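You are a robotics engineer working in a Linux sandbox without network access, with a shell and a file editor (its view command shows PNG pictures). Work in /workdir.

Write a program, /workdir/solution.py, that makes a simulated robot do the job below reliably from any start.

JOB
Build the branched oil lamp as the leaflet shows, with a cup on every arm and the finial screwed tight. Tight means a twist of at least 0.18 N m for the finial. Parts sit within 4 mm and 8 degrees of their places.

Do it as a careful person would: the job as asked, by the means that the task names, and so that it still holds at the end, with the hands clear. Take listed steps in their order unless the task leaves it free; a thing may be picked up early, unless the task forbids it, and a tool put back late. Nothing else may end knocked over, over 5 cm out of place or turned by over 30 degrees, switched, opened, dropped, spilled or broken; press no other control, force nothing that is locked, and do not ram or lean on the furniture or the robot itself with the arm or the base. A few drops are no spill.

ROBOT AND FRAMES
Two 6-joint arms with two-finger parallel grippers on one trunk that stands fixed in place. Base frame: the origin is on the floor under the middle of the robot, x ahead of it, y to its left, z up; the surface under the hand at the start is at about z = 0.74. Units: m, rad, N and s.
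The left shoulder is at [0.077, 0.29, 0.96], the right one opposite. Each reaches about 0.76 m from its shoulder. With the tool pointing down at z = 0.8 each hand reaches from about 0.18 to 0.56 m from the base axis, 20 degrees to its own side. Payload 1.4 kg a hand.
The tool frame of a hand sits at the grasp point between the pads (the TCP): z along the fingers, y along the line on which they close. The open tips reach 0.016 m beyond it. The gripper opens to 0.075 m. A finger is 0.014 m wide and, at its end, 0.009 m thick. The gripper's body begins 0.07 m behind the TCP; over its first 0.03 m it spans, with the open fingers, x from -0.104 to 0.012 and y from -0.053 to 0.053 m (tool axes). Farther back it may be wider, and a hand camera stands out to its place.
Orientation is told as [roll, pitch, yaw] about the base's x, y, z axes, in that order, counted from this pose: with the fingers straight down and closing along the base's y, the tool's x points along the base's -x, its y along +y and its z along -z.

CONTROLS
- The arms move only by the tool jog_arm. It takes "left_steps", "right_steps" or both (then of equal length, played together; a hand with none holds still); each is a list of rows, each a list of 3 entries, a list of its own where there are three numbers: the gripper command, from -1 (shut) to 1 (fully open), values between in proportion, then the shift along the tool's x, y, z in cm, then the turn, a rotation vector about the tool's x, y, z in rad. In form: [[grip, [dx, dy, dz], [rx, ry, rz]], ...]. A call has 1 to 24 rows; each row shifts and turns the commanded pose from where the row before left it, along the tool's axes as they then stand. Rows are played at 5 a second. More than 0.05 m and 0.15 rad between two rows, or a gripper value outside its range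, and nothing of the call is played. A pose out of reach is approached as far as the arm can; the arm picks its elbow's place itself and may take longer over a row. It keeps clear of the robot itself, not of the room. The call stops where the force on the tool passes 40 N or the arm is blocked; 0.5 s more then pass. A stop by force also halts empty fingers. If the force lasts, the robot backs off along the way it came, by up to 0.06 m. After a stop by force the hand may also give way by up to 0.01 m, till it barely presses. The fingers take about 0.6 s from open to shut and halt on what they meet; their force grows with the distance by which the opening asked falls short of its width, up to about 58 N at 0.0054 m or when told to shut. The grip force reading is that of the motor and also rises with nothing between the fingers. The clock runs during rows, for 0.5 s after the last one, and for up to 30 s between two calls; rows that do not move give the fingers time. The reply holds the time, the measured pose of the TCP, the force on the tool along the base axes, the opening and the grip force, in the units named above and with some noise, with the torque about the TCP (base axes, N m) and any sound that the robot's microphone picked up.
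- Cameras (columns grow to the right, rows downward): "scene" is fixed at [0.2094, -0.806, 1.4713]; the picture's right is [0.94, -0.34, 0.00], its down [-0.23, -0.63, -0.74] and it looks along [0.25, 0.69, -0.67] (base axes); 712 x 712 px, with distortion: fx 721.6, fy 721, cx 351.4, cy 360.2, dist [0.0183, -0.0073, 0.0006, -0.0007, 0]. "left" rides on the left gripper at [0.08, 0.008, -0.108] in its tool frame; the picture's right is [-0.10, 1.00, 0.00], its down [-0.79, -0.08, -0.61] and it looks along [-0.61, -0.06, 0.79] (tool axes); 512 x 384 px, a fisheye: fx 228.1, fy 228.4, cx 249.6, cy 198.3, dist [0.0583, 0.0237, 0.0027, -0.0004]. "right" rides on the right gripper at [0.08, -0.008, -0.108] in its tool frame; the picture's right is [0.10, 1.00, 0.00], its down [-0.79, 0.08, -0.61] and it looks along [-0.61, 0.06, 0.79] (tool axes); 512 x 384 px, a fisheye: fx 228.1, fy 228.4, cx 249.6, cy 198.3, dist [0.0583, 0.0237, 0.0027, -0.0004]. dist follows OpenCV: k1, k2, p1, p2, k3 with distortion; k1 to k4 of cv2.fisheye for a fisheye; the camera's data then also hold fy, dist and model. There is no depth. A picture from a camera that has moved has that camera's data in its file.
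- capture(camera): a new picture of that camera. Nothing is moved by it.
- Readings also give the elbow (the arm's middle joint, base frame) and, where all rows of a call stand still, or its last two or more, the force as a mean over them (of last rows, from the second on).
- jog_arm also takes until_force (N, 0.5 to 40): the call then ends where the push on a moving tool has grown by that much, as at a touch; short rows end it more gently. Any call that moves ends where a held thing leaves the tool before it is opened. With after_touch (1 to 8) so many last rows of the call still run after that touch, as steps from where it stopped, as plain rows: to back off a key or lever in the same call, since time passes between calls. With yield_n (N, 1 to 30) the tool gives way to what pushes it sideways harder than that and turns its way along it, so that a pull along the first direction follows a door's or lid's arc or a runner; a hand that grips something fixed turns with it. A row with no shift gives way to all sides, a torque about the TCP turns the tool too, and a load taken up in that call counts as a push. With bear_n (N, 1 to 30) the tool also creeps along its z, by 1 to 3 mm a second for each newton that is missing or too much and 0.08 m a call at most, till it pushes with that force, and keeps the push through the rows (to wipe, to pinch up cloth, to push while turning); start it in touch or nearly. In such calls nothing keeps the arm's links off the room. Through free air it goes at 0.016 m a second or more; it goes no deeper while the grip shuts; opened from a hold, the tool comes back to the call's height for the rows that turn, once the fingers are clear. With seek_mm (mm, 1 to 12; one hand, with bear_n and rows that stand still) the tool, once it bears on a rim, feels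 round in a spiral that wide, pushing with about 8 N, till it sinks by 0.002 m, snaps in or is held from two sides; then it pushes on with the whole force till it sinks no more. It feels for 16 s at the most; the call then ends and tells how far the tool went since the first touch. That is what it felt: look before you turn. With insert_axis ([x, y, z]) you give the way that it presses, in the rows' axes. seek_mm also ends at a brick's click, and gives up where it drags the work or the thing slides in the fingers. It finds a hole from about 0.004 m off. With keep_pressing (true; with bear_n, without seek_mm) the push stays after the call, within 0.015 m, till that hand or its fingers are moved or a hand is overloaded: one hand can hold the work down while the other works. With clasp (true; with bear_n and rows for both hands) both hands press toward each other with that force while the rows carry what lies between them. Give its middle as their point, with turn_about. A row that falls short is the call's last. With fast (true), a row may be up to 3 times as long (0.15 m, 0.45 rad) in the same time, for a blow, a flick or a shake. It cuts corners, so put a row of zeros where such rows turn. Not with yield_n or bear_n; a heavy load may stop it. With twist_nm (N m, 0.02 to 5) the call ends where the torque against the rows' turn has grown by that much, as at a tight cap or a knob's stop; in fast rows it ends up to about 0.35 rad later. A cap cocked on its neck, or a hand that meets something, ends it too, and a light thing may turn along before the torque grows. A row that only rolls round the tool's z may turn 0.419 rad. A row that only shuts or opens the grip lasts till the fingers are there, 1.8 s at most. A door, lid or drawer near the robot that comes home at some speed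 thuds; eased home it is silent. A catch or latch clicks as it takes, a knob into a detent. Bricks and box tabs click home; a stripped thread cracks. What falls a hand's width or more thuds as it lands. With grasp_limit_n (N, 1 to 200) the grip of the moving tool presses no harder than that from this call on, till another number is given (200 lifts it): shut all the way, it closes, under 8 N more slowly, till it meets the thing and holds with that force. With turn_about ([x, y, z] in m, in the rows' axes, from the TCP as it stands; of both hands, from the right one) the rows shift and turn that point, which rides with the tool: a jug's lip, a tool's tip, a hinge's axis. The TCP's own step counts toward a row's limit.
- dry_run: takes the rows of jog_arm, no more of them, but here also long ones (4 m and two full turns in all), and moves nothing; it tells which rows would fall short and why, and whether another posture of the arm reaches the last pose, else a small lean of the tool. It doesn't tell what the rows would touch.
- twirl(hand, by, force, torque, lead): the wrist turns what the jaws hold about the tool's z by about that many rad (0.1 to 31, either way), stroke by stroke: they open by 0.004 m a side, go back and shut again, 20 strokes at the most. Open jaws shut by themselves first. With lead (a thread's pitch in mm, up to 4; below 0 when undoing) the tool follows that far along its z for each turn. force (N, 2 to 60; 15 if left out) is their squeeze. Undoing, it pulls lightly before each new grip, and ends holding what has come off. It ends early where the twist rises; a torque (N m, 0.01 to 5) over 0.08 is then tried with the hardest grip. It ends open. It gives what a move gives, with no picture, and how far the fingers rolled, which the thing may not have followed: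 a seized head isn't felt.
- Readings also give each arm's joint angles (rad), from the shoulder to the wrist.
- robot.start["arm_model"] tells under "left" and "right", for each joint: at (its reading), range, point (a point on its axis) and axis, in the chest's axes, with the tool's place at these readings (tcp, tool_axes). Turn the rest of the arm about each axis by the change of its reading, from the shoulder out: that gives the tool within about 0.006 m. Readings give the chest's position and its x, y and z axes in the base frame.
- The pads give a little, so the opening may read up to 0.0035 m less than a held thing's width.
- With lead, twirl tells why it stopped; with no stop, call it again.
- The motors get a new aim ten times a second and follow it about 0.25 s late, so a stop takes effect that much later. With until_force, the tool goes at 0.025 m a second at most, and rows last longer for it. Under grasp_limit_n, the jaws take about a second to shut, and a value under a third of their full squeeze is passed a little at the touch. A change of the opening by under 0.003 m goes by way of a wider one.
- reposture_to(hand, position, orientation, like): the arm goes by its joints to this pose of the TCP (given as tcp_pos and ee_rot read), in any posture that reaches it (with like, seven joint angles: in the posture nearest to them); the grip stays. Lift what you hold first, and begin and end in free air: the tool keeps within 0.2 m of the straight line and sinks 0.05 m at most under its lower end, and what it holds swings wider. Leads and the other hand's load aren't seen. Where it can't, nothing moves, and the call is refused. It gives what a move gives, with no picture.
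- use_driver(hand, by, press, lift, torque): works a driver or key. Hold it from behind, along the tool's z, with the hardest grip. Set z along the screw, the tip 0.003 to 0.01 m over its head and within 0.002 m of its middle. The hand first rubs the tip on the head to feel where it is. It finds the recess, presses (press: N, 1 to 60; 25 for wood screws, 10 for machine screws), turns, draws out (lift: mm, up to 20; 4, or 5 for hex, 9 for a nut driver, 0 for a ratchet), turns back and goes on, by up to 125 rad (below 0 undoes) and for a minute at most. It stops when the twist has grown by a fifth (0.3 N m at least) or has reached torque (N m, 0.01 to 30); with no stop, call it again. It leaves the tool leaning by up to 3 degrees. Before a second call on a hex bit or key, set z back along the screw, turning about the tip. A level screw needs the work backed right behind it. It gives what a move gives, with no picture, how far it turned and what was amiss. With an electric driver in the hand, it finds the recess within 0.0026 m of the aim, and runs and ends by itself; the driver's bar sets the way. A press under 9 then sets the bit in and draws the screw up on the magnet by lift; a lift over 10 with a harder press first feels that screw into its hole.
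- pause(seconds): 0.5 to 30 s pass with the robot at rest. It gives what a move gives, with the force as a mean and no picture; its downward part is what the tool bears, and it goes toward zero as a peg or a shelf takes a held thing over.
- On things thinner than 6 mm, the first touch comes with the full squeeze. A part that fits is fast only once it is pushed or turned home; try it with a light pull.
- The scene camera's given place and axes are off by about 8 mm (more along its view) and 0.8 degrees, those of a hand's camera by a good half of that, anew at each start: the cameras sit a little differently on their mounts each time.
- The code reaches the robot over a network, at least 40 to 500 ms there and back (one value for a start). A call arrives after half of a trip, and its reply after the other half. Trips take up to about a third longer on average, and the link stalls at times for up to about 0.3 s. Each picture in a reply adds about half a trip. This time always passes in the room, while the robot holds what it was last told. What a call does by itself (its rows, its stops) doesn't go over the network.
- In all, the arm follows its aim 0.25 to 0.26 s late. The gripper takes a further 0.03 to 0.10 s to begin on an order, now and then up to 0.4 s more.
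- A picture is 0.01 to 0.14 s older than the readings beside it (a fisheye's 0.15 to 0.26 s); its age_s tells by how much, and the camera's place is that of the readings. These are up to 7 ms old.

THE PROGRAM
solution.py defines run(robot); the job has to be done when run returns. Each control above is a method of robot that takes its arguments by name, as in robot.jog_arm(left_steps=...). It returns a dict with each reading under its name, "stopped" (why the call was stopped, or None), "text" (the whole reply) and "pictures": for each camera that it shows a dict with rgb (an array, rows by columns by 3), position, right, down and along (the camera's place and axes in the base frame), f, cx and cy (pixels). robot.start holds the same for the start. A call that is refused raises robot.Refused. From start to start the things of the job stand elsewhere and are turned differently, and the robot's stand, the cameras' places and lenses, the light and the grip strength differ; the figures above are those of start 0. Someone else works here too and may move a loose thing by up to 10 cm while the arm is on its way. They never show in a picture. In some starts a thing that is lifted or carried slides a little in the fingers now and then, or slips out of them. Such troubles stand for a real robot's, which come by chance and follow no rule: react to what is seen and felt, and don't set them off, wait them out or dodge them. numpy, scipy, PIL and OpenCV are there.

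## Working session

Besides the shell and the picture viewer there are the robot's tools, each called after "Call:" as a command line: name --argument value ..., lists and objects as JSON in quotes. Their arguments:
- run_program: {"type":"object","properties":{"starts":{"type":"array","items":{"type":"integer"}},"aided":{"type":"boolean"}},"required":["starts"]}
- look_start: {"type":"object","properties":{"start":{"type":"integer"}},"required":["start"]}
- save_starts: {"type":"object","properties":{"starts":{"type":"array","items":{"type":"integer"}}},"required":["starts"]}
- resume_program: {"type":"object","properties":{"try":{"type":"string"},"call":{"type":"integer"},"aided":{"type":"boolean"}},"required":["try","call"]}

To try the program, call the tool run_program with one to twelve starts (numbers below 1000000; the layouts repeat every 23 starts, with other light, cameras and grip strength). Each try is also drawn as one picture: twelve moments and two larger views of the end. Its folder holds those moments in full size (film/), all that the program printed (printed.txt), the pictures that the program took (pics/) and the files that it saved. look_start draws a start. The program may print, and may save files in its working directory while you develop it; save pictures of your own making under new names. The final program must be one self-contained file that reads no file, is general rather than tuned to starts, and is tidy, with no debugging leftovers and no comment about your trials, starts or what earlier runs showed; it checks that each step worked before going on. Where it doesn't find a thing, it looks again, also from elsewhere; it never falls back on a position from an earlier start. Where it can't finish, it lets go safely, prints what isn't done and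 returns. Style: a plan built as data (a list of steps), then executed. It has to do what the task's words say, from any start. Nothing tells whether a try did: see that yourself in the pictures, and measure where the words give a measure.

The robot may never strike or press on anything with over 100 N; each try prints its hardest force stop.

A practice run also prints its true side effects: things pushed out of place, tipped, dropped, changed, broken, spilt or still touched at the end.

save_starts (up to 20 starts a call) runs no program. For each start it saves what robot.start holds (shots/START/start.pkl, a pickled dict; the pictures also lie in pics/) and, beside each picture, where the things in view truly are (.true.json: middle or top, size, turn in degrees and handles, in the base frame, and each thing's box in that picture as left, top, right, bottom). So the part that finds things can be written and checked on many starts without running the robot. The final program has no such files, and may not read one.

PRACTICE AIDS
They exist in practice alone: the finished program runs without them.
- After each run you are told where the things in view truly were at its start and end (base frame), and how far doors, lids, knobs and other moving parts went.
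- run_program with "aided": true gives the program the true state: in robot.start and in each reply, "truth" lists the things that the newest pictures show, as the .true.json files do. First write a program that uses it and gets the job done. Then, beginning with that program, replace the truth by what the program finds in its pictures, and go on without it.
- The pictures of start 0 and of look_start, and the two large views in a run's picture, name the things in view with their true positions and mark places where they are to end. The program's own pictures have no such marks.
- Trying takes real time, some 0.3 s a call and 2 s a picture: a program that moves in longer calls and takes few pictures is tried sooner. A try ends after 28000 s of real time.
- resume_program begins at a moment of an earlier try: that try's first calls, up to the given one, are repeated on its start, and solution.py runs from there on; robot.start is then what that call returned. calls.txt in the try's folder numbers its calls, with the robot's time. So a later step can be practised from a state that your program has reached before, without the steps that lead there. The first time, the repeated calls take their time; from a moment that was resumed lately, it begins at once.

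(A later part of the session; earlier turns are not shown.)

```bash
cd /workdir && cat src/skills.py src/job.py
```

```text
# ---------------------------------------------------------------- taking and putting

FIRM, LIGHT = 30, 12                # grip forces
SEATED = spread((0.6, 0.6, 1.5), (2, 2, 4))


def in_hand(hand, thing, place):
    """Makes a thing the hand's own. Between the pads it may slide and swing, but hardly across them."""
    thing.put(hand, place, spread((2, 0.7, 2), (1, 4, 1), inv(hand.tool) @ place))


def reach_for(bench, hand, thing, grasp):
    """Brings the open fingers round a thing, by what the hand's camera shows."""
    hand.grip(grasp.opening)
    bench.go(hand, drawn_back(thing.place @ grasp.start, STANDOFF))
    for back in (0.02, 0.0):
        view = bench.eyes.look(hand)
        gone = [] if thing.host else list(bench.gone(view))
        if thing not in gone and not bench.confirm(thing, [view] + [hand.other.view] * bool(thing.host)):
            gone.append(thing)
        for lost in gone:
            if not lost.host:
                bench.lose(lost)
        if gone:
            raise Trouble(f'the {gone[0].kind} is not where it was')
        if thing is bench.lamp:
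            bench.refit(thing.family[:2], [view])
        hand.settle(drawn_back(thing.place @ grasp.start, back), 0.002 if back else 0.0012)


def take_hold(hand, thing, grasp, force=FIRM):
    place = thing.place @ grasp.start @ inv(grasp.tools)
    place = moved(place, -apply(inv(hand.tool) @ place, grasp.pinch)[1] * hand.tool[:3, 1])
    hand.grip(0.0, grasp_limit_n=force)
    if not -0.005 < hand.width - grasp.width < 0.003:
        hand.grip(grasp.opening)
        hand.glide(drawn_back(hand.tool, STANDOFF))
        raise Trouble(f'the fingers did not close on the {thing.kind} as they should')
    hand.hold = grasp
    in_hand(hand, thing, place)


def check_hold(bench, hand, others=()):
    """Makes sure that a hand still holds its part, and finds how the part sits in the fingers."""
    thing = hand.load
    if hand.width < 0.003:
        bench.lose(thing)
        raise Trouble(f'the {thing.kind} slipped out of the fingers')
    if not bench.confirm(thing, [bench.eyes.look(hand), *others]):
        raise Trouble(f'the {thing.kind} does not sit in the fingers as it should')


def pick(bench, hand, thing, grasp):
    reach_for(bench, hand, thing, grasp)
    take_hold(hand, thing, grasp)
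    hand.glide(moved(hand.tool, 0.04 * EZ))
    check_hold(bench, hand)


def let_go(hand, host, place, doubt):
    hand.grip(hand.hold.width + SLACK)
    hand.load.put(host, place, doubt)
    hand.glide(drawn_back(hand.tool, 0.045))


def put_down(bench, hand, place, lean):
    thing = hand.load
    bench.go(hand, moved(place, 0.03 * EZ) @ hand.grasp)
    check_hold(bench, hand)
    hand.settle(moved(place, 0.006 * EZ) @ hand.grasp, 0.002)
    hand.glide(moved(place, -0.002 * EZ) @ hand.grasp, 0.004)
    if thing.kind in HUBS:
        touch = thing.shape.skin[(thing.shape.skin @ place[2, :3]).argmin()]
        place = place @ shift(*touch) @ pose(spin(0, np.sign(place[2, 1]) * lean)) @ shift(*-touch)
        place[2, 3] = TABLE - (thing.shape.skin @ place[2, :3]).min()
    let_go(hand, None, place, spread(3, 4) if thing.kind in HUBS else STANDING)
    if not bench.confirm(thing, [bench.eyes.look(hand)]):
        bench.lose(thing)
        bench.find_missing()


def slide(bench, hand, grasp, goal):
    """Slides the lamp over the table by its rod, taking a part of its weight."""
    foot = bench.lamp
    reach_for(bench, hand, foot, grasp)
    take_hold(hand, foot, grasp, 200)
    for _ in range(2):
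        start = foot.place
        hand.follow([moved(between(start, goal, s), 0.008 * EZ) @ hand.grasp
                     for s in np.linspace(0, 1, 3 + pieces(gap(start, goal)[0], 0.01))])
        goal = moved(goal, (workplace(bench) - foot.place[:3, 3]) * (1, 1, 0))
    hand.glide(hand.tool)
    place = foot.place
    let_go(hand, None, pose(swing(place[:3, 2], EZ) @ place[:3, :3], np.r_[place[:2, 3], TABLE]), STANDING)
    bench.align_lamp()


def hand_over(bench, giver, take, place):
    taker, thing = giver.other, giver.load
    bench.go(giver, place @ giver.grasp)
    check_hold(bench, giver)
    reach_for(bench, taker, thing, take)
    take_hold(taker, thing, take)
    giver.grip(giver.hold.width + SLACK)
    giver.glide(drawn_back(giver.tool, 0.05))
    check_hold(bench, taker, [bench.eyes.look(giver)])
    bench.park(giver)


# ---------------------------------------------------------------- mounting

def across(hand, target, rise=0.4):
    """A liking for low lines of sight that cross that of a hand's camera."""
    own = unit((hand.place[:3, 3] - target) * (1, 1, 0))
    return lambda directions: -2.5 * (directions @ own) ** 2 - 4 * (directions[:, 2] - rise) ** 2


def line_up(bench, way):
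    """Brings a held part just over its seat by what the cameras show. The other hand watches an arm's peg."""
    hand, host, thing, top = way.hand, way.hosts, way.hand.load, lead(way.kind)
    bench.go(hand, way.aim(top + hover(way.kind)))
    watched = []
    if way.kind in HUBS:
        mouth = (host.place @ way.seats)[:3, 3] + 0.006 * EZ
        tools = (way.aim(top), way.aim(0), drawn_back(way.aim(0), 0.045))
        path = skin_of([solid for tool in tools for solid in hand.solids(hand.joints(tool)[0])])
        watched = bench.watch(hand.other, mouth, across(hand, mouth), 0.12, 0.04, Obstacles((path, 0.015)))
    check_hold(bench, hand, watched)
    for height in (0.004, 0.003, 0.003, 0.003, None):
        seen = bench.refit([thing, host], [hand.view] + watched)
        if borne_out(seen[host]) < 0.3:
            raise Trouble(f'the {host.kind} is not where it was')
        off = apply(inv(host.place @ way.seats) @ thing.place, -0.0157 * EZ * (way.kind in HUBS))
        log('  off', untwist(inv(host.place @ way.seats) @ thing.place) * U - [0, 0, top * 1000, 0, 0, 0])
        if height is None or height < 0.004 and np.hypot(*off[:2]) < 0.001:
            break
        hand.settle(way.aim(top + height), 0.001)
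        watched = [bench.eyes.look(hand.other) for _ in watched]
        bench.eyes.look(hand)


def sink(way, height, pace=0.01):
    """Lowers a part to a height over its seat; tells how far short of that it is held up."""
    hand = way.hand
    hand.glide(way.aim(height), pace, shake=True, until_force=15)
    return hand.tool[2, 3] - way.aim(height)[2, 3]


def feel_in(hand, force=10, seek=4):
    axis = hand.tool[:3, :3].T @ -EZ
    return hand.play([], 2, bear_n=force, seek_mm=seek, insert_axis=axis.tolist())


def plug(bench, way):
    """Puts an arm's peg into its socket, or a cup on its pin."""
    if sink(way, lead(way.kind) - 0.006, 0.003) > 0.003 or sink(way, -0.002, 0.003) > 0.005:
        feel_in(way.hand)


def thread(bench, way):
    """Lowers a part down the rod."""
    hand, thing, top = way.hand, way.hand.load, lead(way.kind)
    for height in (top - 0.012, top - 0.03):
        if sink(way, height, 0.005) > 0.006:
            hand.glide(way.aim(top + hover(way.kind)))
            raise Trouble(f'the {way.kind} does not go on the rod')
    if way.pivot:
        sink(way, way.turning)
        place, grasp = thing.place, hand.hold.as_held(hand)
        hand.grip(0.0, grasp_limit_n=LIGHT)
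        hand.follow([place @ grasp.pivoted(s * way.pivot).tools for s in np.linspace(0, 1, 12)])
        hand.grip(0.0, grasp_limit_n=FIRM)
        in_hand(hand, thing, place)
        check_hold(bench, hand)
    sink(way, way.drop - 0.001)


def seat(bench, way):
    """Mounts the part that a hand holds, lets it go, and checks that it sits right."""
    hand, host, thing = way.hand, way.hosts, way.hand.load
    line_up(bench, way)
    (thread if way.kind in HEIGHTS else plug)(bench, way)
    log('  end', untwist(inv(host.place @ way.seats) @ thing.place) * U)
    let_go(hand, host, host.place @ way.seats, SEATED)
    there = bench.confirm(thing, [bench.eyes.look(hand)])
    log('  seated', there, untwist(inv(way.seats) @ thing.at) * U)
    if not there:
        bench.lose(thing)
        raise Trouble(f'the {way.kind} does not sit on the {host.kind}')


# ---------------------------------------------------------------- the steps of the job

def cheapest(plans):
    return min(plans, key=lambda plan: plan[0], default=None)


def stage(bench, thing, sides):
    """Puts a part in a free place that is handy for one of these hands; tells whether there was a way."""
    if thing.host is None:
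        best = cheapest((cost, hand, grasp) for hand in bench.hands
                        for cost, grasp, _, _ in plan_stagings(bench, hand, thing, sides))
        if not best:
            return False
        pick(bench, best[1], thing, best[2])
    best = cheapest(plan_stagings(bench, thing.host, thing, sides))
    if not best:
        raise Trouble(f'there is no room to put the {thing.kind} down')
    put_down(bench, thing.host, *best[2:])
    return True


def handy_for(kind):
    """The hands that a part is best left for: arms reach the right hand by way of the left one."""
    return SIDES[:1] if kind in HUBS else SIDES if kind == 'cup' else SIDES[1:]


def find_parts(bench):
    if bench.eyes.map is None:
        bench.survey()
    bench.find_missing()
    if bench.missing()['foot']:
        raise Trouble('the foot is not to be seen')


def place_foot(bench):
    """Clears the workplace and the way there, and slides the foot to it."""
    for _ in range(16):
        things = sorted(bench.loose(), key=lambda thing: (thing.host is None, leeway(bench, thing.middle)))
        if not any(stage(bench, thing, handy_for(thing.kind)) for thing in things
                   if thing.host or leeway(bench, skin_of([thing.solid])).min() < 0):
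            break
    if np.linalg.norm(bench.lamp.at[:3, 3] - workplace(bench)) > 0.012:
        best = cheapest((cost, hand, grasp, end) for hand in bench.hands for cost, grasp, end in plan_slides(bench, hand))
        if not best:
            raise Trouble('neither hand can slide the foot')
        slide(bench, *best[1:])
    if np.linalg.norm(bench.lamp.at[:3, 3] - workplace(bench)) > 0.02:
        raise Trouble('the foot has not come to its place')


def best_pass(bench, thing):
    """The best way to bring a part to its seat by way of both hands, with the hand that has it first."""
    for giver in [thing.host] if thing.host else sorted(
            bench.hands, key=lambda hand: np.linalg.norm(shoulder(hand.side) - thing.middle)):
        grasps, stops = any_grasps(bench, giver, thing, 1)
        if not stops or len(sift(grasps.cost, stops, 1, 1500)[0]):
            mounts = plan_mounts(bench, giver.other, thing, Grasps.drawn(thing.kind, bench.rng, True), wanted=5)
            for plan in plan_passes(bench, giver, thing, [way.grasps for _, way in mounts[:2]]):
                return giver, *plan[1:]
    return None


def advance(bench, thing):
    """Takes a part one move further on a way to its seat; tells whether there was such a way."""
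    direct = cheapest(plan for hand in bench.hands if thing.host in (None, hand) for plan in plan_direct(bench, hand, thing))
    if direct:
        way = direct[1]
        seat(bench, way) if thing.host else pick(bench, way.hand, thing, way.grasps)
        return True
    passing = (thing.kind in HUBS or thing.place[2, 2] < 0.9 or thing.host) and best_pass(bench, thing)
    if passing:
        giver, give, take, place = passing
        hand_over(bench, giver, take, place) if thing.host else pick(bench, giver, thing, give)
    return bool(passing)


def mount(bench, kind, count):
    """Brings the number of parts of a kind on the lamp up to this count."""
    for _ in range(8):
        if sum(thing.kind == kind for thing in bench.lamp.family) >= count:
            return
        things = [hand.load for hand in bench.hands if hand.load] or sorted(
            bench.loose(kind), key=lambda thing: np.linalg.norm(thing.middle - bench.lamp.middle))
        sides = SIDES[:1] if kind in HUBS else SIDES[1:]
        if not any(advance(bench, thing) for thing in things) and not any(stage(bench, thing, sides) for thing in things):
            raise Trouble(f'no {kind} can be taken')
    raise Trouble(f'the {kind} does not get to its seat')


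PLAN = [('find the parts', find_parts, ()), ('place the foot', place_foot, ())] + [
    (f'mount {kind} {count}' if COUNTS[kind] > 1 else f'mount the {kind}', mount, (kind, count)) for kind, counts in (
        ('dish', [1]), ('short baluster', [1]), ('cross hub', [1]), ('long arm', [1, 2, 3, 4]), ('cup', [1, 2, 3, 4]),
        ('tall baluster', [1]), ('straight hub', [1]), ('short arm', [1, 2]), ('cup', [5, 6]), ('bowl', [1]),
        ('finial', [1])) for count in counts]


TRIES = 5


def attempt(bench, name, step, arguments):
    """Carries out a step, trying again where something goes wrong; tells whether it is done."""
    for _ in range(TRIES):
        try:
            if bench.last_seen:
                bench.find_missing()
            step(bench, *arguments)
            return True
        except Trouble as trouble:
            print(f'{name}: {trouble}')
    return False
```

```bash
cd /workdir && cat src/find.py src/fit.py
```

```text
# ---------------------------------------------------------------- finding parts in pictures

STANDING = spread((2, 2, 0.2), (0.1, 0.1, 3))


class Thing(Guess):
    """A part of the lamp. Its pose counts from its host: the part it sits on, a hand's camera, or else the room."""

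    def __init__(self, kind, at):
        super().__init__(at, spread(5, 12))
        self.kind, self.shape, self.likeness = kind, SHAPES[kind], 0.0
        self.host, self.guests, self.doubt = None, [], spread(2, 3)
        rise = self.middle[2] - self.shape.middle[2] - TABLE
        self.standing = 'arm' not in kind and at[2, 2] > 0.9 and abs(rise) < 0.007
        if self.standing:
            self.at = pose(swing(at[:3, 2], EZ) @ at[:3, :3], self.middle - (self.shape.middle[2] + rise) * EZ)
            self.information, self.doubt = spread((5, 5, 0.3), (0.2, 0.2, 15)), STANDING

    def put(self, host, place, doubt):
        """Gives the thing a new host, and a doubt that each later fit of its pose begins with."""
        if self.host:
            self.host.guests.remove(self)
        self.host, self.at, self.doubt = host, inv(host.place) @ place if host else place, doubt
        if host:
            host.guests.append(self)

    @property
    def place(self):
        return self.host.place @ self.at if self.host else self.at

    @property
    def chain(self):
        return (self.host.chain if self.host else []) + [(self, False)]

    @property
    def family(self):
        return [self] + [thing for guest in self.guests for thing in guest.family]

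    @property
    def middle(self):
        return apply(self.place, self.shape.middle)

    @property
    def solid(self):
        return self.shape, self.place


def lattice(low, high, size):
    return np.stack(np.meshgrid(*(np.arange(a, b, size, dtype=np.float32) for a, b in zip(low, high)), indexing='ij'), -1)


def in_the_way(solids, view, target, radius):
    """Those of the solids that may hide, or be hidden by, a ball about the target."""
    eye = view.at[:3, 3]
    rays = np.array([apply(at, shape.middle) for shape, at in solids] + [target]) - eye
    size = np.arcsin(np.minimum(np.r_[[shape.radius for shape, _ in solids], radius] / np.linalg.norm(rays, axis=1), 1))
    apart = np.arccos(np.clip(unit(rays) @ unit(rays[-1]), -1, 1))
    return [solid for solid, near in zip(solids, apart < size + size[-1]) if near]


def silhouette(view, shape, at):
    """A window of the picture about the shape, and the pixels in it that the shape covers."""
    uv, size = view.pixels(apply(at, shape.skin)), (view.lens.width, view.lens.height)
    (left, top), (right, bottom) = np.clip([uv.min(0) - 6, uv.max(0) + 7], 0, size).astype(int)
    window, back = np.s_[top:bottom, left:right], inv(at) @ view.at
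    rays, covered = view.lens.grid[window], np.zeros((bottom - top, right - left), np.uint8)
    if covered.size:
        cv2.fillConvexPoly(covered, cv2.convexHull((uv - (left, top)).round().astype(np.int32)), 1)
        covered = cv2.dilate(covered, np.ones((3, 3), np.uint8))
        covered[covered > 0] = shape.hides(apply(back, 2 * rays[covered > 0]), back[:3, 3])
    return window, covered


def widened(image, pixels):
    return cv2.dilate(image, cv2.getStructuringElement(cv2.MORPH_ELLIPSE, (2 * pixels + 1,) * 2))


def showing(views, thing, most=7):
    """Those of the views that show a thing best."""
    points = apply(thing.place, thing.shape.probes[0])
    worth = np.array([v.sample(v.clear, points).mean() ** 2 / np.linalg.norm(v.at[:3, 3] - thing.middle) for v in views])
    return [views[k] for k in np.argsort(-worth)[:most] if worth[k] > 1.2]


def sightings_of(thing, views, solids, fixed=False):
    """Sightings whose fit leaves the views where they are; if fixed, also the thing's hosts."""
    chain = [(Guess(thing.host.place, spread(0.3, 0.1)), False), (thing, False)] if fixed and thing.host else thing.chain
    return [Sighting(v, thing.shape, [(Guess(v.at, v.information), True)] + chain,
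                     in_the_way(solids, v, thing.middle, thing.shape.radius), thing.kind != 'rod') for v in views]


def likeness(sightings, taken=None):
    """How well fitted sightings show their shape: new brass inside its outline, none round it, and its edges."""
    inside, around, edges = np.zeros((3, 2))
    for s in sightings:
        if s.count:
            T, lens = s.relative(), s.view.lens
            at, across = lens.project(apply(T, s.shape.edges[s.index[s.rim], 0])), s.across[s.rim]
            size = lens.f[0] / np.linalg.norm(apply(T, s.shape.middle))
            inner, outer = at - max(0.0022 * size, 1.2) * across, at + max(0.003 * size, 3) * across
            weight = s.share[s.rim] * ~s.shape.hides(apply(inv(T), 2 * lens.rays(outer)), inv(T)[:3, 3], 0.001)
            free = [1 - sample(taken[s.view], uv) if taken else 1 for uv in (inner, outer)]
            inside += (weight * free[0]) @ sample(s.view.evidence, inner), (weight * (1 + free[0]) / 2).sum()
            around += (weight * free[1]) @ np.maximum(sample(s.view.evidence, outer), 0), (weight * free[1]).sum()
            edges += s.support * s.share.sum(), s.share.sum()
    inside, around, edges = (total / (weight + 3) for total, weight in (inside, around, edges))
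    return ((1 + inside) / 2 - around) * np.sqrt(edges)


class Search:
    """Finds parts where the views agree on brass that no known thing accounts for."""
    CELL, LIKELY = 0.0025, 0.43

    def __init__(self, views, known, clutter):
        self.views, self.clutter, self.solids = views, clutter, clutter.rack + [clutter.top]
        self.rng = np.random.default_rng(len(views))
        self.taken = {view: np.zeros(view.hidden.shape, np.uint8) for view in views}
        for solid in known:
            self.account(*solid)

    def account(self, shape, at):
        self.solids.append((shape, at))
        for view in self.views:
            window, covered = silhouette(view, shape, at)
            if covered.size:
                self.taken[view][window] |= widened(covered, 2)

    def agreement(self, points, slack):
        """From zero to one: how well the views agree on new brass at the points, give or take some pixels."""
        against, support, shades = np.zeros(len(points)), np.zeros(len(points)), []
        possible = self.clutter.possible(points)
        for shape, at in self.clutter.rack + [self.clutter.top]:
            depth = shape.depth(apply(inv(at), points))
            shades.append((shape, inv(at), (depth < 0.04) & (points[:, 2] < TABLE + shape.skin[:, 2].max())))
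            possible &= depth > -0.004
        alive = np.nonzero(possible)[0]
        for view in self.views:
            uv = view.pixels(points[alive])
            seen = sample(widened(view.evidence, slack) if slack else view.evidence, uv)
            weight = np.minimum(0.15 / ((points[alive] - view.at[:3, 3]) ** 2).sum(1), 1) ** 1.5
            for shape, back, shaded in shades:
                close = np.nonzero(shaded[alive])[0]
                weight[close[shape.hides(apply(back, points[alive[close]]), apply(back, view.at[:3, 3]))]] = 0
            against[alive] += weight * np.maximum(-seen, 0)
            support[alive] += np.sqrt(weight) * np.maximum(seen, 0) * (1 - sample(self.taken[view], uv))
            alive = alive[against[alive] < 3.5]
        return np.exp(-against * 5 / (support + 2.5)) * np.clip(support - 0.9, 0, 1)

    def lumps(self, grid):
        """The lumps of new brass on a coarse grid: the corner and the finer cells' agreement of each."""
        layers = np.array_split(grid, 1 + grid.size // 200000, 2)
        coarse = np.dstack([self.agreement(layer.reshape(-1, 3), 2).reshape(layer.shape[:3]) for layer in layers])
        labels = ndimage.label(coarse > 0.4, np.ones((3, 3, 3)))[0]
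        for k, box in enumerate(ndimage.find_objects(labels)):
            if (labels[box] == k + 1).sum() > 12:
                mine = ndimage.binary_dilation(np.pad(labels[box] == k + 1, 2), np.ones((3, 3, 3)))
                mine, corner = np.kron(mine, np.ones((2, 2, 2), bool)), grid[box][0, 0, 0] - 4.5 * self.CELL
                cells = np.zeros(mine.shape, np.float32)
                cells[mine] = self.agreement(corner + np.argwhere(mine) * self.CELL, 0)
                if (cells > 0.5).sum() > 60:
                    yield corner, cells

    def match(self, kind, posture, corner, cells):
        """How well a part in some posture fits a lump at best, and in which pose."""
        shape, rng, full = SHAPES[kind], self.rng, np.argwhere(cells > 0.5) * self.CELL + corner
        inner, outer = shape.probes
        probes = (np.vstack([inner, outer]) - shape.middle).astype(np.float32) / self.CELL
        weights = np.r_[np.full(len(inner), 1 / len(inner)), np.full(len(outer), -0.6 / len(outer))].astype(np.float32)

        def worth(R, p):
            at = (R.reshape(-1, 3).astype(np.float32) @ probes.T).reshape(len(R), 3, -1)
            at += ((p - corner) / self.CELL + 0.5)[..., None]
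            return cells.ravel()[np.ravel_multi_index(at.astype(int).transpose(1, 0, 2), cells.shape, mode='clip')] @ weights

        standing = posture == 'usual' and 'arm' not in kind
        downs = [-EZ] if standing or posture in ('racked', 'leaning') else shape.rests[:2 if posture == 'usual' else None]
        n = 300 if standing else int(30000 * shape.radius * min(len(downs) + 1, 5))
        rests, rest = np.array([swing(down, -EZ) for down in downs]), rng.integers(0, len(downs), n)
        lying = np.arange(n) < {'leaning': 0, 'tumbled': n // 2}.get(posture, n)
        lean = Rotation.from_rotvec(rng.normal(0, 0.25, (n, 3)) * ~lying[:, None]).as_matrix()
        R = lean @ spin(2, rng.uniform(0, 2 * np.pi, n)) @ rests[rest]
        p = full[rng.integers(0, len(full), n)] - (R @ probes[rng.integers(0, len(inner), n), :, None])[..., 0] * self.CELL
        p[lying, 2] = TABLE - (rests[:, 2] @ (shape.skin - shape.middle).T).min(1)[rest[lying]]
        p[:, 2] += (posture == 'racked') * (Clutter.RACK_HEIGHT - 0.0157)
        for size, kept in ((0.004, 40), (0.003, 25), (0.002, 12), (0.0015, 6), (0.001, 3)):
            best = np.argsort(-worth(R, p))[:kept // 3 if standing else kept]
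            R, p, n = np.repeat(R[best], 20, 0), np.repeat(p[best], 20, 0), 20 * len(best)
            change = rng.normal(0, size, (n, 6)) * (np.arange(n) % 20 > 0)[:, None]
            change[::1 if standing else 2, 2:5] = 0
            R, p = Rotation.from_rotvec(change[:, 3:] / shape.radius).as_matrix() @ R, p + change[:, :3]
        scores = worth(R, p)
        at = pose(R[scores.argmax()], p[scores.argmax()]) @ shift(*-shape.middle)
        covered = cKDTree(apply(at, shape.skin)[:, :2]).query(full[::1 + len(full) // 300, :2])[0] < 0.005
        return scores.max() + 0.5 * covered.mean(), at

    def fitted(self, kind, at):
        thing = Thing(kind, at)
        sightings = sightings_of(thing, showing(self.views, thing), self.solids)
        fit(sightings, (12,) + WIDE if kind in ('foot', 'dish') else WIDE[1:])
        thing.likeness = likeness(sightings, self.taken) - (0 if thing.standing or 'arm' in kind else 0.12)
        return thing

    def offers(self, corner, cells, kinds):
        """The things that a lump may be, fitted to the pictures."""
        full, things = corner + np.argwhere(cells > 0.5) * self.CELL, []
        kinds = [kind for kind in kinds if SHAPES[kind].radius < 0.9 * np.linalg.norm(np.ptp(full, axis=0))]
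        racked = any((shape.depth(apply(inv(at), full - 0.01 * EZ)) < 0).sum() > 40 for shape, at in self.clutter.rack)
        for posture in ('racked', 'usual', 'leaning', 'tumbled')[not racked:]:
            if max((thing.likeness for thing in things), default=0) > 0.64:
                break
            matches = [(*self.match(kind, posture, corner, cells), kind) for kind in kinds
                       if posture == 'usual' or kind != 'foot' and (posture != 'racked' or 'arm' in kind)]
            matches.sort(key=lambda match: -match[0])
            for score, at, kind in matches[:3]:
                if score > max(0.45, matches[0][0] - 0.22):
                    things.append(self.fitted(kind, at))
                    if 0.15 < things[-1].likeness < 0.6:
                        things.append(self.fitted(kind, things[-1].at))
        return things

    def run(self, low, high, wanted):
        """Finds up to the wanted numbers of each kind in a box of space, the likeliest things first."""
        wanted, found, offers = dict(wanted), [], []
        grids = [lattice(low, high, 2 * self.CELL)]
        while grids and any(wanted.values()):
            kinds = [kind for kind in wanted if wanted[kind]]
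            for corner, cells in [lump for grid in grids for lump in self.lumps(grid)]:
                room = np.maximum(corner, low), np.minimum(corner + np.array(cells.shape) * self.CELL, high)
                offers += [(room, thing) for thing in self.offers(corner, cells, kinds)]
            grids, settled = [], set()
            for room, thing in sorted(offers, key=lambda offer: -offer[1].likeness):
                clash = any((other.shape.depth(apply(inv(other.at) @ thing.at, thing.shape.probes[0])) < 0).mean() > 0.08
                            for other in found if np.linalg.norm(other.middle - thing.middle) < 0.15)
                if id(room) not in settled and wanted[thing.kind] and thing.likeness > self.LIKELY and not clash:
                    settled.add(id(room))
                    wanted[thing.kind] -= 1
                    found.append(thing)
                    self.account(*thing.solid)
                    grids.append(lattice(*room, 2 * self.CELL))
            self.log = getattr(self, 'log', []) + offers
            offers = []
        return found


# ---------------------------------------------------------------- what else is on the table

class Clutter:
    """The table's outline, the rack, and a height map of all that is not bare table."""
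    CELL, CORNER, RACK_HEIGHT = 0.003, np.array([0.08, -0.96, TABLE]), 0.022

    def __init__(self, views):
        self.grid = lattice(self.CORNER, (1.04, 0.96, TABLE + 0.001), self.CELL)[:, :, 0]
        tables = [cv2.erode(view.table().astype(np.uint8), np.ones((3, 3), np.uint8)) for view in views]

        def share(images, points, reach=0.8):
            near = [view.sample(view.clear, points) * (np.linalg.norm(points - view.at[:3, 3], axis=-1) < reach) for view in views]
            return sum(view.sample(image, points) * w for view, image, w in zip(views, images, near)) / (sum(near) + 1e-6)

        bare = share(tables, self.grid)
        broad, bare = ndimage.binary_opening(bare > 0.5, np.ones((11, 11))), bare > 0.05
        self.top = self.rectangle(ndimage.binary_dilation(broad & self.largest(bare), np.ones((5, 5))), -0.04, -0.001)
        inside = self.top[0].depth(apply(inv(self.top[1]), self.grid - 0.02 * EZ)) < -0.008
        self.bare, taken = bare & inside, ndimage.binary_opening(inside & ~bare & (self.grid[..., 0] > 0.24), np.ones((2, 2)))
        colours = [view.ratios(0.8) for view in views]
        wood = [((yellow > 0.15) & (view.evidence < 0)).astype(np.uint8) for view, (_, yellow) in zip(views, colours)]
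        pale = [((red < -0.25) & (yellow < 0.15)).astype(np.uint8) for red, yellow in colours]
        wood = ndimage.binary_closing(share(wood, self.grid + self.RACK_HEIGHT * EZ, 0.6) > 0.5, np.ones((5, 5))) & inside
        wood = self.largest(ndimage.binary_opening(wood, np.ones((7, 7))))
        self.rack = [self.fit_rack(wood, views)] if wood.sum() * self.CELL ** 2 > 0.01 else []
        self.height, rising = np.zeros(bare.shape), taken.copy()
        for z in np.arange(0.01, 0.3, 0.01):
            self.height[rising] = z
            rising[rising] = share(tables, self.grid[rising] + z * EZ) < 0.05
        leaflet = self.largest(taken & ndimage.binary_closing(share(pale, self.grid) > 0.5, np.ones((9, 9))))
        slope = np.cumsum(ndimage.binary_dilation(leaflet, np.ones((3, 15))), 0) * self.CELL * 1.9
        self.height = np.where(ndimage.binary_dilation(leaflet, np.ones((7, 3))), np.minimum(slope, 0.3), self.height)
        self.leaflet = ndimage.binary_dilation(leaflet, np.ones((3, 21)))
        for solid in self.rack:
            self.erase(*solid)

    @staticmethod
    def largest(mask):
        labels, n = ndimage.label(mask)
        return labels == 1 + np.bincount(labels.ravel())[1:].argmax() if n else mask

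    def rectangle(self, mask, low, high):
        """The box, between two heights over the table, that just covers a mask's cells."""
        middle, sides, angle = cv2.minAreaRect(self.grid[mask][:, :2].copy())
        shape = box(*(1000 * (np.array(sides) + self.CELL)), (1000 * low, 1000 * high), min(sides) / 25)
        return shape, pose(spin(2, np.radians(angle)), np.r_[middle, TABLE])

    def fit_rack(self, mask, views):
        """The rack as its edges show it; failing that, as its colour does."""
        rough, at = self.rectangle(mask, 0, self.RACK_HEIGHT)
        size = np.ptp(rough.skin, axis=0)
        rack = Guess(at @ pose(spin(2, np.pi / 2 * (size[0] > size[1]))), spread((8, 8, 0.2), (0.1, 0.1, 4)))
        shape = box(124, 250, (0, 1000 * self.RACK_HEIGHT), 0.005)
        sightings = [Sighting(view, shape, [(Guess(view.at, view.information), True), (rack, False)], brass=False)
                     for view in views if np.linalg.norm(view.at[:3, 3] - at[:3, 3]) < 0.5]
        fit(sightings, (12,) + WIDE)
        return (shape, rack.at) if borne_out(sightings) > 0.4 else (rough, at)

    def cells(self, points):
        return np.clip(((points - self.CORNER)[..., :2] / self.CELL).round().astype(np.int32), 0, np.array(self.bare.shape) - 1)

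    def possible(self, points):
        """Where a part can be: anywhere but in the leaflet, whose drawings look like brass."""
        return ~self.leaflet[tuple(self.cells(points).T)]

    def erase(self, shape, at):
        """Takes what a known thing accounts for out of the height map."""
        cells = self.cells(apply(at, shape.skin)).astype(np.int32)
        covered = cv2.fillConvexPoly(np.zeros(self.height.shape, np.uint8), cv2.convexHull(cells[:, ::-1].copy()), 1)
        self.height[(widened(covered, 3) > 0) & (self.height < 0.15)] = 0

    def update(self):
        """Renews the points on the height map, on the rack and on the wall behind the table."""
        back = self.grid[self.bare][:, 0].max()
        height = self.height * ndimage.binary_opening(self.height > 0, np.ones((4, 4)))
        doubtful = ndimage.binary_opening(height > 0, np.ones((9, 9))) & (self.grid[..., 0] > back - 0.16) & (height < 0.15)
        height = np.maximum(height, 0.2 * ndimage.binary_dilation(doubtful, np.ones((9, 9))))
        height = ndimage.maximum_filter(height, 2)[::2, ::2]
        lowest, points = ndimage.minimum_filter(height, 3), [skin_of(self.rack)]
        for below in np.arange(0, 0.3, 0.008):
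            side = (height > 0) & (height - below > lowest - 0.004)
            points.append(self.grid[::2, ::2][side] + np.outer(height[side] - below, EZ))
        self.points = np.vstack(points + [lattice((back, -0.9, TABLE), (back + 0.001, 0.9, 1.4), 0.03).reshape(-1, 3)])


# ---------------------------------------------------------------- fitting shapes to pictures

WIDE = (8, 5, 3, 2)                 # how far (pixels) edges are sought, round by round, from a poor first guess


class Sighting:
    """A shape in a picture. Its pose in the camera is a chain of uncertain poses, some of them inverted."""

    def __init__(self, view, shape, chain, blockers=(), brass=True):
        self.view, self.shape, self.chain, self.blockers, self.brass = view, shape, chain, blockers, brass
        self.support, self.count = 0.0, 0

    def links(self):
        return [inv(link.at) if inverted else link.at for link, inverted in self.chain]

    def relative(self):
        T = np.eye(4)
        for link in self.links():
            T = T @ link
        return T

    def choose(self, most=400):
        """Picks the edge samples that the camera should see: outlines and sharp creases."""
        T, edges, lens = self.relative(), self.shape.edges, self.view.lens
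        eye = inv(T)[:3, 3]
        facing = np.einsum('nki,ni->nk', edges[:, 2:], unit(eye - edges[:, 0]))
        rim = facing[:, 0] * facing[:, 1] < 0
        index = np.nonzero(rim | (self.shape.sharp & (facing.min(1) > 0.2)))[0]
        index = index[sample(self.view.clear, lens.project(apply(T, edges[index, 0]))) > 0.9]
        index = index[np.linspace(0, len(index) - 1, min(len(index), most)).astype(int)]
        outward = unit(edges[index, 2] + edges[index, 3])
        keep = ~self.shape.hides(edges[index, 0] + 0.0004 * outward, eye)
        index, outward = index[keep], outward[keep]
        for shape, at in self.blockers:
            if not len(index):
                break
            back = inv(at) @ self.view.at
            keep = ~shape.hides(apply(back @ T, edges[index, 0] + 0.001 * outward), back[:3, 3], 0.0007)
            index, outward = index[keep], outward[keep]
        self.index, self.outward, self.rim = index, outward, rim[index]

    def search(self, reach):
        """Looks across each chosen edge, this many pixels each way, for the edge in the picture."""
        T, edges, lens = self.relative(), self.shape.edges[self.index], self.view.lens
        at, rates = pixel_rates(lens, apply(T, edges[:, 0]))
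        along, out = (np.einsum('nij,nj->ni', rates, d @ T[:3, :3].T) for d in (edges[:, 1], self.outward))
        across = unit(along[:, ::-1] * (1, -1) + 1e-9)
        across *= np.where((across * out).sum(1) < 0, -1, 1)[:, None]
        offsets = np.arange(-np.ceil(reach) - 2, np.ceil(reach) + 2.1, 0.5)
        line = (at[:, None] + offsets[:, None] * across[:, None]).reshape(-1, 2)
        shade = sample(self.view.shades, line).reshape(len(at), len(offsets), 4)
        offset, self.strength, self.bare = locate_edges(shade, offsets, reach, self.rim & self.brass)
        self.across, self.found = across, at + offset[:, None] * across
        self.share = np.minimum(np.linalg.norm(along, axis=1) * 0.002 / 3, 1)

    def misses(self):
        """How far (pixels) the model's edges lie from the found ones, and the rates of that for each link."""
        links, X = self.links(), self.shape.edges[self.index, 0]
        inner = []
        for link in links[::-1]:
            inner.append(X)
            X = apply(link, X)
        at, rates = pixel_rates(self.view.lens, X)
        row, J = np.einsum('ni,nij->nj', self.across, rates), []
        for (_, inverted), link, local in zip(self.chain, links, inner[::-1]):
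            if inverted:
                J.append(-np.c_[row, np.cross(apply(link, local), row)])
            row = row @ link[:3, :3]
            if not inverted:
                J.append(np.c_[row, np.cross(local, row)])
        return ((at - self.found) * self.across).sum(1), J


def locate_edges(shade, offsets, reach, outline):
    """The likeliest edge on each line of samples: its offset, its strength, and whether brass ends there."""
    rise = shade[:, 2:] - shade[:, :-2]
    offsets, n = offsets[1:-1], np.arange(len(shade))
    brass = shade[..., 3]
    bare = outline & (brass[:, len(offsets) // 2:].min(1) < 0.3) & (brass[:, :len(offsets) // 2 + 2].max(1) > 0.6)
    fading = np.sqrt(2 * np.maximum(-rise[..., 3], 0) * np.maximum(rise[..., 2] - rise[..., 1], 0))
    score = np.where(bare[:, None], fading, np.linalg.norm(rise[..., :3], axis=-1))
    peak = (score[:, 1:-1] >= score[:, :-2]) & (score[:, 1:-1] > score[:, 2:]) & (np.abs(offsets[1:-1]) <= reach)
    rank = np.sqrt(score[:, 1:-1]) * peak * np.exp(-(offsets[1:-1] / reach) ** 2)
    k = rank.argmax(1) + 1
    low, top, high = score[n, k - 1], score[n, k], score[n, k + 1]
    fraction = np.clip((low - high) / (2 * (low + high) - 4 * top - 1e-9), -0.5, 0.5)
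    return offsets[k] + 0.5 * fraction, top * peak[n, k - 1], bare


def fit(sightings, reaches=(5, 3, 2)):
    """Moves all uncertain poses of the sightings till the edges agree; updates what is known of them."""
    unknowns = list({id(link): link for s in sightings for link, _ in s.chain}.values())
    place = {id(link): slice(6 * k, 6 * k + 6) for k, link in enumerate(unknowns)}
    priors = [link.at for link in unknowns]
    for reach in reaches:
        for s in sightings:
            s.choose()
        sightings = [s for s in sightings if len(s.index)]
        for s in sightings:
            s.search(reach)
        for scale in (reach / 2, reach / 3, reach / 4):
            H, pull = np.zeros((6 * len(unknowns),) * 2), np.zeros(6 * len(unknowns))
            for link, prior in zip(unknowns, priors):
                k = place[id(link)]
                H[k, k], pull[k] = link.information, link.information @ untwist(inv(prior) @ link.at)
            for s in sightings:
                miss, rates = s.misses()
                J = np.zeros((len(miss), len(pull)))
                for (link, _), rate in zip(s.chain, rates):
                    J[:, place[id(link)]] += rate
                trust = np.clip(s.strength / np.where(s.bare, 0.12, 0.08), 0, 1) ** 2
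                weight = s.share * trust / (1 + (miss / scale) ** 2) ** 2 / np.where(s.bare, 0.7, 0.8) ** 2
                H += J.T @ (J * weight[:, None])
                pull += J.T @ (miss * weight)
                s.count, s.support = len(miss), (trust * (np.abs(miss) < 0.9)).sum() / max(len(miss), 1)
            step = -np.linalg.solve(H, pull)
            for link in unknowns:
                link.at = link.at @ twist(step[place[id(link)]])
    doubt = np.linalg.inv(H)
    for link in unknowns:
        link.information = np.linalg.inv(doubt[place[id(link)], place[id(link)]])


def borne_out(sightings):
    """The share of a fitted thing's edges that the pictures show; a half where too little of it can be seen."""
    return (sum(s.support * s.count for s in sightings) + 6) / (sum(s.count for s in sightings) + 12)
```

```bash
cd /workdir && cat exp/dbg.py mock.py mockall.sh mkbench.py ov.py ck.py; ls exp runs
```

```text
import pickle, time, io, os, sys, traceback, builtins
np.set_printoptions(precision=2,suppress=True,linewidth=170)
U=np.array([1000]*3+[57.3]*3)
class Counting:
    def __init__(s,robot,n=0): s._r,s.n,s.start,s.Refused,s.last=robot,n,robot.start,robot.Refused,robot.start; s.wait=0; s.t=0
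    def __getattr__(s,name):
        f=getattr(s._r,name)
        def call(**k):
            t=time.time(); s.n+=1; s.last=f(**k); s.wait+=time.time()-t; s.t=s.last.get('t',s.t)
            if s.last.get('truth'): s.truth=s.last['truth']
            if s.last.get('stopped'): log('   STOP',name,s.last['stopped'])
            return s.last
        return call
R=None; LOGF=open('log.txt','w'); T0=time.time()
def log(*a): builtins.print('%d|%.0f'%(R.n,R.t),*a,file=LOGF,flush=True)
def statics():
    d={('shape',k):v for k,v in SHAPES.items()}; d['robot',]=R
    d.update({('class',k):v for k,v in globals().items() if isinstance(v,type) and v.__module__==Thing.__module__})
    return d
def checkpoint(name,obj):
    ids={id(v):k for k,v in statics().items()}
    class P(pickle.Pickler):
        def persistent_id(s,o): return ids.get(id(o))
    for h in obj[0].hands:
        h.reply=None
        if h.view:
            for k in ('clear','shades','brass','evidence'): h.view.__dict__.pop(k,None)
        h.lens._grid=None
    import gzip
    with gzip.open(f'ck_{name}.pkl','wb',1) as f: P(f).dump((R.n,obj))
    log('checkpoint',name,'real %.0f wait %.0f cpu %.0f'%(time.time()-T0,R.wait,time.process_time()))
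def restore(path):
    d=statics()
    class Un(pickle.Unpickler):
        def persistent_load(s,k): return d[k]
    import gzip
    R.n,obj=Un(gzip.open(path,'rb')).load()
    for h in obj[0].hands:
        pass
    return obj
def overlay(s,px=256,half=None):
    T=s.relative(); c=apply(T,s.shape.middle); half=half or min(max(s.shape.radius*1.2,0.03),0.07)
    if s.shape is SHAPES['rod']: c,half=apply(T,np.array([0,0,0.19])),0.04
    z=unit(c); y=unit(EY-z*(z@EY)); x=np.cross(y,z)
    u,w=np.meshgrid(*[np.linspace(-half,half,px)]*2)
    im=cv2.remap(s.view.rgb,s.view.lens.project(c+u[...,None]*x+w[...,None]*y).astype(np.float32),None,cv2.INTER_CUBIC)
    if s.count:
        d=apply(T,s.shape.edges[s.index,0]); d=d*(np.linalg.norm(c)/(d@z))[:,None]
        for a,b in ((np.c_[d@x,d@y]+half)*(px-1)/2/half).round().astype(int):
            if 0<=a<px and 0<=b<px: im[b,a]=(0,255,0)
    return im
def snap(seen,tag=''):
    ims=[overlay(s) for S in seen.values() for s in S if s.count]
    if ims:
        im=np.hstack(ims[:6]).copy(); cv2.putText(im,f'{R.n} {tag}',(3,14),0,0.45,(0,255,255),1); os.makedirs('ov',exist_ok=True); cv2.imwrite(f'ov/{R.n:04d}{tag}.jpg',im[...,::-1])
_refit=Bench.refit
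def refit(self,things,views,*a,**k):
    before={t:t.place for t in things}; seen=_refit(self,things,views,*a,**k)
    log('  fit',' | '.join('%s %s l=%.2f s=%s'%(t.kind,(np.r_[t.middle-apply(before[t],t.shape.middle),rotvec(t.place[:3,:3]@before[t][:3,:3].T)]*U).round(1),likeness(S),','.join('%.2f/%d'%(s.support,s.count) for s in S)) for t,S in seen.items()),'loc',[int(v.marks is not None) for v in views])
    snap(seen); return seen
Bench.refit=refit
def tool_pose(pitch=0,yaw=0,p=(0,0,0),roll=0):
    return pose(spin(2,np.radians(yaw))@spin(1,-np.radians(pitch))@spin(0,np.radians(roll))@DOWN,p)
def truth(name): return [(t['centre'],t['yaw'],t['tilt']) for t in getattr(R,'truth',[]) if name in t['name']]
MOVES=[]
_play=Hand.play
def play(self,aims,rest=0,**o):
    q0,c0=self.q,inverse(self.side,self.command)[0]; r=_play(self,aims,rest,**o)
    MOVES.append(dict(n=R.n,side=self.side,c0=c0,q0=q0,c=inverse(self.side,self.command)[0],q=self.q,rows=len(aims),rest=rest,o=o,stop=r,load=self.load and self.load.kind,F=self.force))
    if 'bear_n' in o: log('   bear',[l for l in self.reply['text'].split('\n') if not l.startswith(('left_','right_','chest','truth'))])
    return r
Hand.play=play
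_settle=Hand.settle; _glide=Hand.glide; SET=[]
def settle(self,tool,*a,**k):
    SET[:]=[0]
    try: _settle(self,tool,*a,**k)
    finally: log('   settle',*SET[1:]); SET[:]=[]
def glide(self,tool,*a,**k):
    r=_glide(self,tool,*a,**k); e=((self.tool[:3,3]-tool[:3,3])*1e3).round(1)
    if SET: SET.append(e)
    else: log('   glide',e,'F',self.force.round(0),'w %.1f'%(self.width*1e3),r or '')
    return r
Hand.settle,Hand.glide=settle,glide
def run(robot):
    global R
    R=Counting(robot)
    try: main(R)
    except Exception: log(traceback.format_exc()); builtins.print('EXC',traceback.format_exc()[-300:])
    pickle.dump(MOVES,open('moves.pkl','wb'))
    log('end real %.0f wait %.0f cpu %.0f'%(time.time()-T0,R.wait,time.process_time()))
exec(open('/workdir/dev.py').read())
import traceback, builtins
os.makedirs('runs/mock',exist_ok=True)
class Mock:
    class Refused(Exception): pass
    def __init__(s):
        s.start=pickle.load(open('/workdir/shots/0/start.pkl','rb')); s.r=dict(s.start); s.calls=s.pics=s.rows=0; s.block={k:0 for k in SIDES}; s.bench=None
        s.T={k:pose(Rotation.from_euler('xyz',s.r[k+'_ee_rot']).as_matrix()@DOWN,s.r[k+'_tcp_pos']) for k in SIDES}
    def jog_arm(s,**k):
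        s.calls+=1; text=''
        for side in SIDES:
            Q=[]
            for g,d,r in k.get(side+'_steps',[]):
                assert np.linalg.norm(d)<=5 and np.linalg.norm(r)<=(0.419 if abs(r[0])+abs(r[1])+np.abs(d).sum()<1e-9 else 0.15),(d,r)
                T=s.T[side]@twist(np.r_[np.array(d)/100,r]); s.rows+=1
                q,room=inverse(side,T)
                if min((q-Q_LOW).min(),(Q_HIGH-q).min())<-0.01 or room<-0.3: text='out of reach'; log('   MOCK out of reach',side,np.degrees(q).round()); break
                s.T[side]=T; w=0.0375*(g+1); Q.append(q)
                if w>s.block[side]: s.block[side]=0
                s.r[side+'_width']=max(w,s.block[side])
            s.r[side+'_tcp_pos']=s.T[side][:3,3]; s.r[side+'_ee_rot']=Rotation.from_matrix(s.T[side][:3,:3]@DOWN).as_euler('xyz')
        return dict(s.r,stopped=None,text=text)
    def twirl(s,**k): s.calls+=1; s.block[k['hand']]=0; s.r[k['hand']+'_width']+=0.008; return dict(s.r,stopped='the twist rose',text='tight')
def log(*a): builtins.print('%d'%M.calls,*a,file=LOGF,flush=True)
print=log; TRIES=2
class S:
    support,count=0.9,100
def look(self,hand):
    M.pics+=1; v=View(M.start['pictures'][hand.side],hand.lens,hand.place,hand.side); v.q=hand.q; hand.view=v; return v
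Eyes.look=look
Bench.confirm=lambda self,t,v:True
Bench.refit=lambda self,things,views,*a:{t:[S] for t in things}
Bench.gone=lambda self,v:[]
def align_lamp(self):
    v=self.look_round(apply(self.lamp.at,0.16*EZ),(-0.6,0,0.6),0.4,0.11,0.03)
    if len(v)<3: log('   WARN align views',len(v))
Bench.align_lamp=align_lamp
def unshape(d): s=Shape(); s.__dict__.update(d); return s
def survey(self):
    B=pickle.load(open(f'ds/{N}_bench.pkl','rb')); C=self.clutter=Clutter.__new__(Clutter); C.__dict__.update(B['clutter'])
    C.top=(unshape(B['top'][0]),B['top'][1]); C.rack=[(unshape(s),a) for s,a in B['rack']]
    for h in self.hands: self.park(h)
    if not any(k=='foot' for k,_ in B['things']): B['things']+=[(k,a) for k,a,*_ in pickle.load(open(f'ds/{N}_found.pkl','rb')) if k=='foot']
    for k,at in B['things']:
        t=Thing(k,at)
        if k=='foot': self.lamp=t; t.at=pose(spin(2,N*1.0),np.r_[at[:2,3],TABLE]); Thing('rod',t.at).put(t,t.at,spread(0.2,0.1))
        self.things+=t.family
    self.fixed=Obstacles((C.points,0.001)); self.eyes.map=True; self.align_lamp()
Bench.survey=survey
Bench.search=lambda *a:0
_take=take_hold
def take_hold(hand,thing,grasp,*a):
    M.block[hand.side]=float(grasp.width); _take(hand,thing,grasp,*a)
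def traced(name):
    f=globals()[name]
    def g(*a,**k):
        t=time.process_time(); c=M.calls; r=f(*a,**k)
        d=[x.side if isinstance(x,Hand) else '%s%s'%(x.kind,x.middle[:2].round(2)) if isinstance(x,Thing) else x.hand.side+' pivot %.2f drop %.3f'%(x.pivot,x.drop) if isinstance(x,Mount) else '' for x in a]
        log('  ',name,*[x for x in d if x],'cpu %.1f'%(time.process_time()-t),len(r) if isinstance(r,list) else '' if r is None else bool(r)); STAT[name]=STAT.get(name,0)+1; return r
    globals()[name]=g
for name in os.environ.get('TR','pick put_down slide hand_over seat plan_direct best_pass plan_stagings plan_slides').split(): traced(name)
_watch=Bench.watch
def watch(self,hand,*a,**k):
    r=_watch(self,hand,*a,**k)
    if not r: log('   WARN no viewpoint',hand.side,a[0].round(3)); STAT['noview']=STAT.get('noview',0)+1
    return r
Bench.watch=watch
_follow=Hand.follow
def follow(self,tools,*a,**k):
    if BENCH.lamp and len(tools):
        q=self.joints(np.array(tools))[0]; near=[t for t in BENCH.things if np.linalg.norm(t.middle-self.tool[:3,3])<0.0 or t.host is self]
        r=BENCH.obstacles([x for t in near for x in t.family]+(self.other.guests)).room(self.solids(q))
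        if r.min()<-0.001: log('   WARN glide room %.1f'%(r.min()*1e3),self.side,traceback.extract_stack()[-3].name,traceback.extract_stack()[-4].name); STAT['tight']=STAT.get('tight',0)+1
    return _follow(self,tools,*a,**k)
Hand.follow=follow
if __name__=='__main__':
  for N in map(int,sys.argv[1:]):
    LOGF=open(f'runs/mock/{N}.txt','w'); M=Mock(); STAT={}; t0=time.process_time(); BENCH=Bench(M); done='all'
    try:
        for name,step,args in PLAN:
            log(name)
            if name.startswith('mount') and not BENCH.loose(args[0]): continue
            if not attempt(BENCH,name,step,args):
                done=done.replace('all','FAIL')+' ['+name+']'
                if not name.startswith('mount'): break
                t=([h.load for h in BENCH.hands if h.load] or BENCH.loose(args[0]))[0]; done+=str(t.middle[:2].round(2))+('held' if t.host else ''); host,s=free_seats(BENCH,t.kind)[0]; t.put(host,host.place@s,SEATED)
                for h in BENCH.hands: h.grip(0.075)
    except Exception: log(traceback.format_exc()); done='EXC '+name
    builtins.print(N,done,'calls',M.calls,'rows',M.rows,'pics',M.pics,'cpu %.0f'%(time.process_time()-t0),{k:v for k,v in STAT.items() if not k.startswith(('plan','best','seat'))},flush=True)
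#!/bin/bash
cd /workdir; export OMP_NUM_THREADS=1; echo ${@:-$(seq 23 45)} | xargs -n1 -P2 python3 mock.py > v/mock.txt 2>&1; sort v/mock.txt
exec(open('/workdir/dev.py').read())
for n in sys.argv[1:]:
    V,D=loadlog(f'ds/{n}.pkl'); t0=time.time()
    C=Clutter(V); F=Search(V,[],C).run(Bench.LOW,Bench.HIGH,COUNTS)
    for f in F: C.erase(*f.solid)
    C.update()
    pickle.dump(dict(clutter={k:v for k,v in vars(C).items() if k not in('top','rack')},top=(vars(C.top[0]),C.top[1]),rack=[(vars(s),a) for s,a in C.rack],things=[(f.kind,f.at) for f in F]),open(f'ds/{n}_bench.pkl','wb'))
    print(n,len(F),'%.0f'%(time.time()-t0),flush=True)
import sys,glob,cv2,numpy as np
d=sys.argv[1]; d=glob.glob(f'runs/{d}*')[0]
fs=[f for p in sys.argv[2:] for f in sorted(glob.glob(f'{d}/ov/{p}.jpg'))]
ims=[cv2.imread(f) for f in fs]; W=1536; rows=[];cur=[]
for im in ims:
    if sum(i.shape[1] for i in cur)+im.shape[1]>W: rows.append(cur);cur=[]
    cur.append(im)
rows.append(cur); w=max(sum(i.shape[1] for i in r) for r in rows)
cv2.imwrite('v/m.png',np.vstack([np.pad(np.hstack(r),((0,0),(0,w-sum(i.shape[1] for i in r)),(0,0))) for r in rows]))
exec(open('/workdir/dev.py').read())
import glob
_cwd=os.getcwd(); os.makedirs('/workdir/runs/tmp',exist_ok=True); os.chdir('/workdir/runs/tmp')
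exec(open('/workdir/exp/dbg.py').read()); LOGF=sys.stdout
class _R: n=0; t=0; wait=0
R=_R()
def load(run,name):
    d=statics()
    class Un(pickle.Unpickler):
        def persistent_load(s,k): return d[k]
    import gzip
    R.n,obj=Un(gzip.open(glob.glob(f'/workdir/runs/{run}*/ck_{name}.pkl')[0],'rb')).load(); return obj
exp:
base0.py
base1.py
dbg.py
e1.py
e2.py
e3.py
e4.py
e5.py
e6.py
e7.py
e8.py
e9.py
x1.py

runs:
003_start0
004_start0
005_start0
005_start16
005_start5
006_start0
007_start1
008_start23
008_start24
008_start25
008_start26
008_start27
008_start28
008_start29
008_start30
008_start31
008_start32
008_start33
008_start34
009_start35
009_start36
009_start37
009_start38
009_start39
009_start40
009_start41
009_start42
009_start43
009_start44
009_start45
009_start50
010_start26
011_start26
012_start26
013_start26
014_start26
015_start26
016_start27
mock
tmp
```

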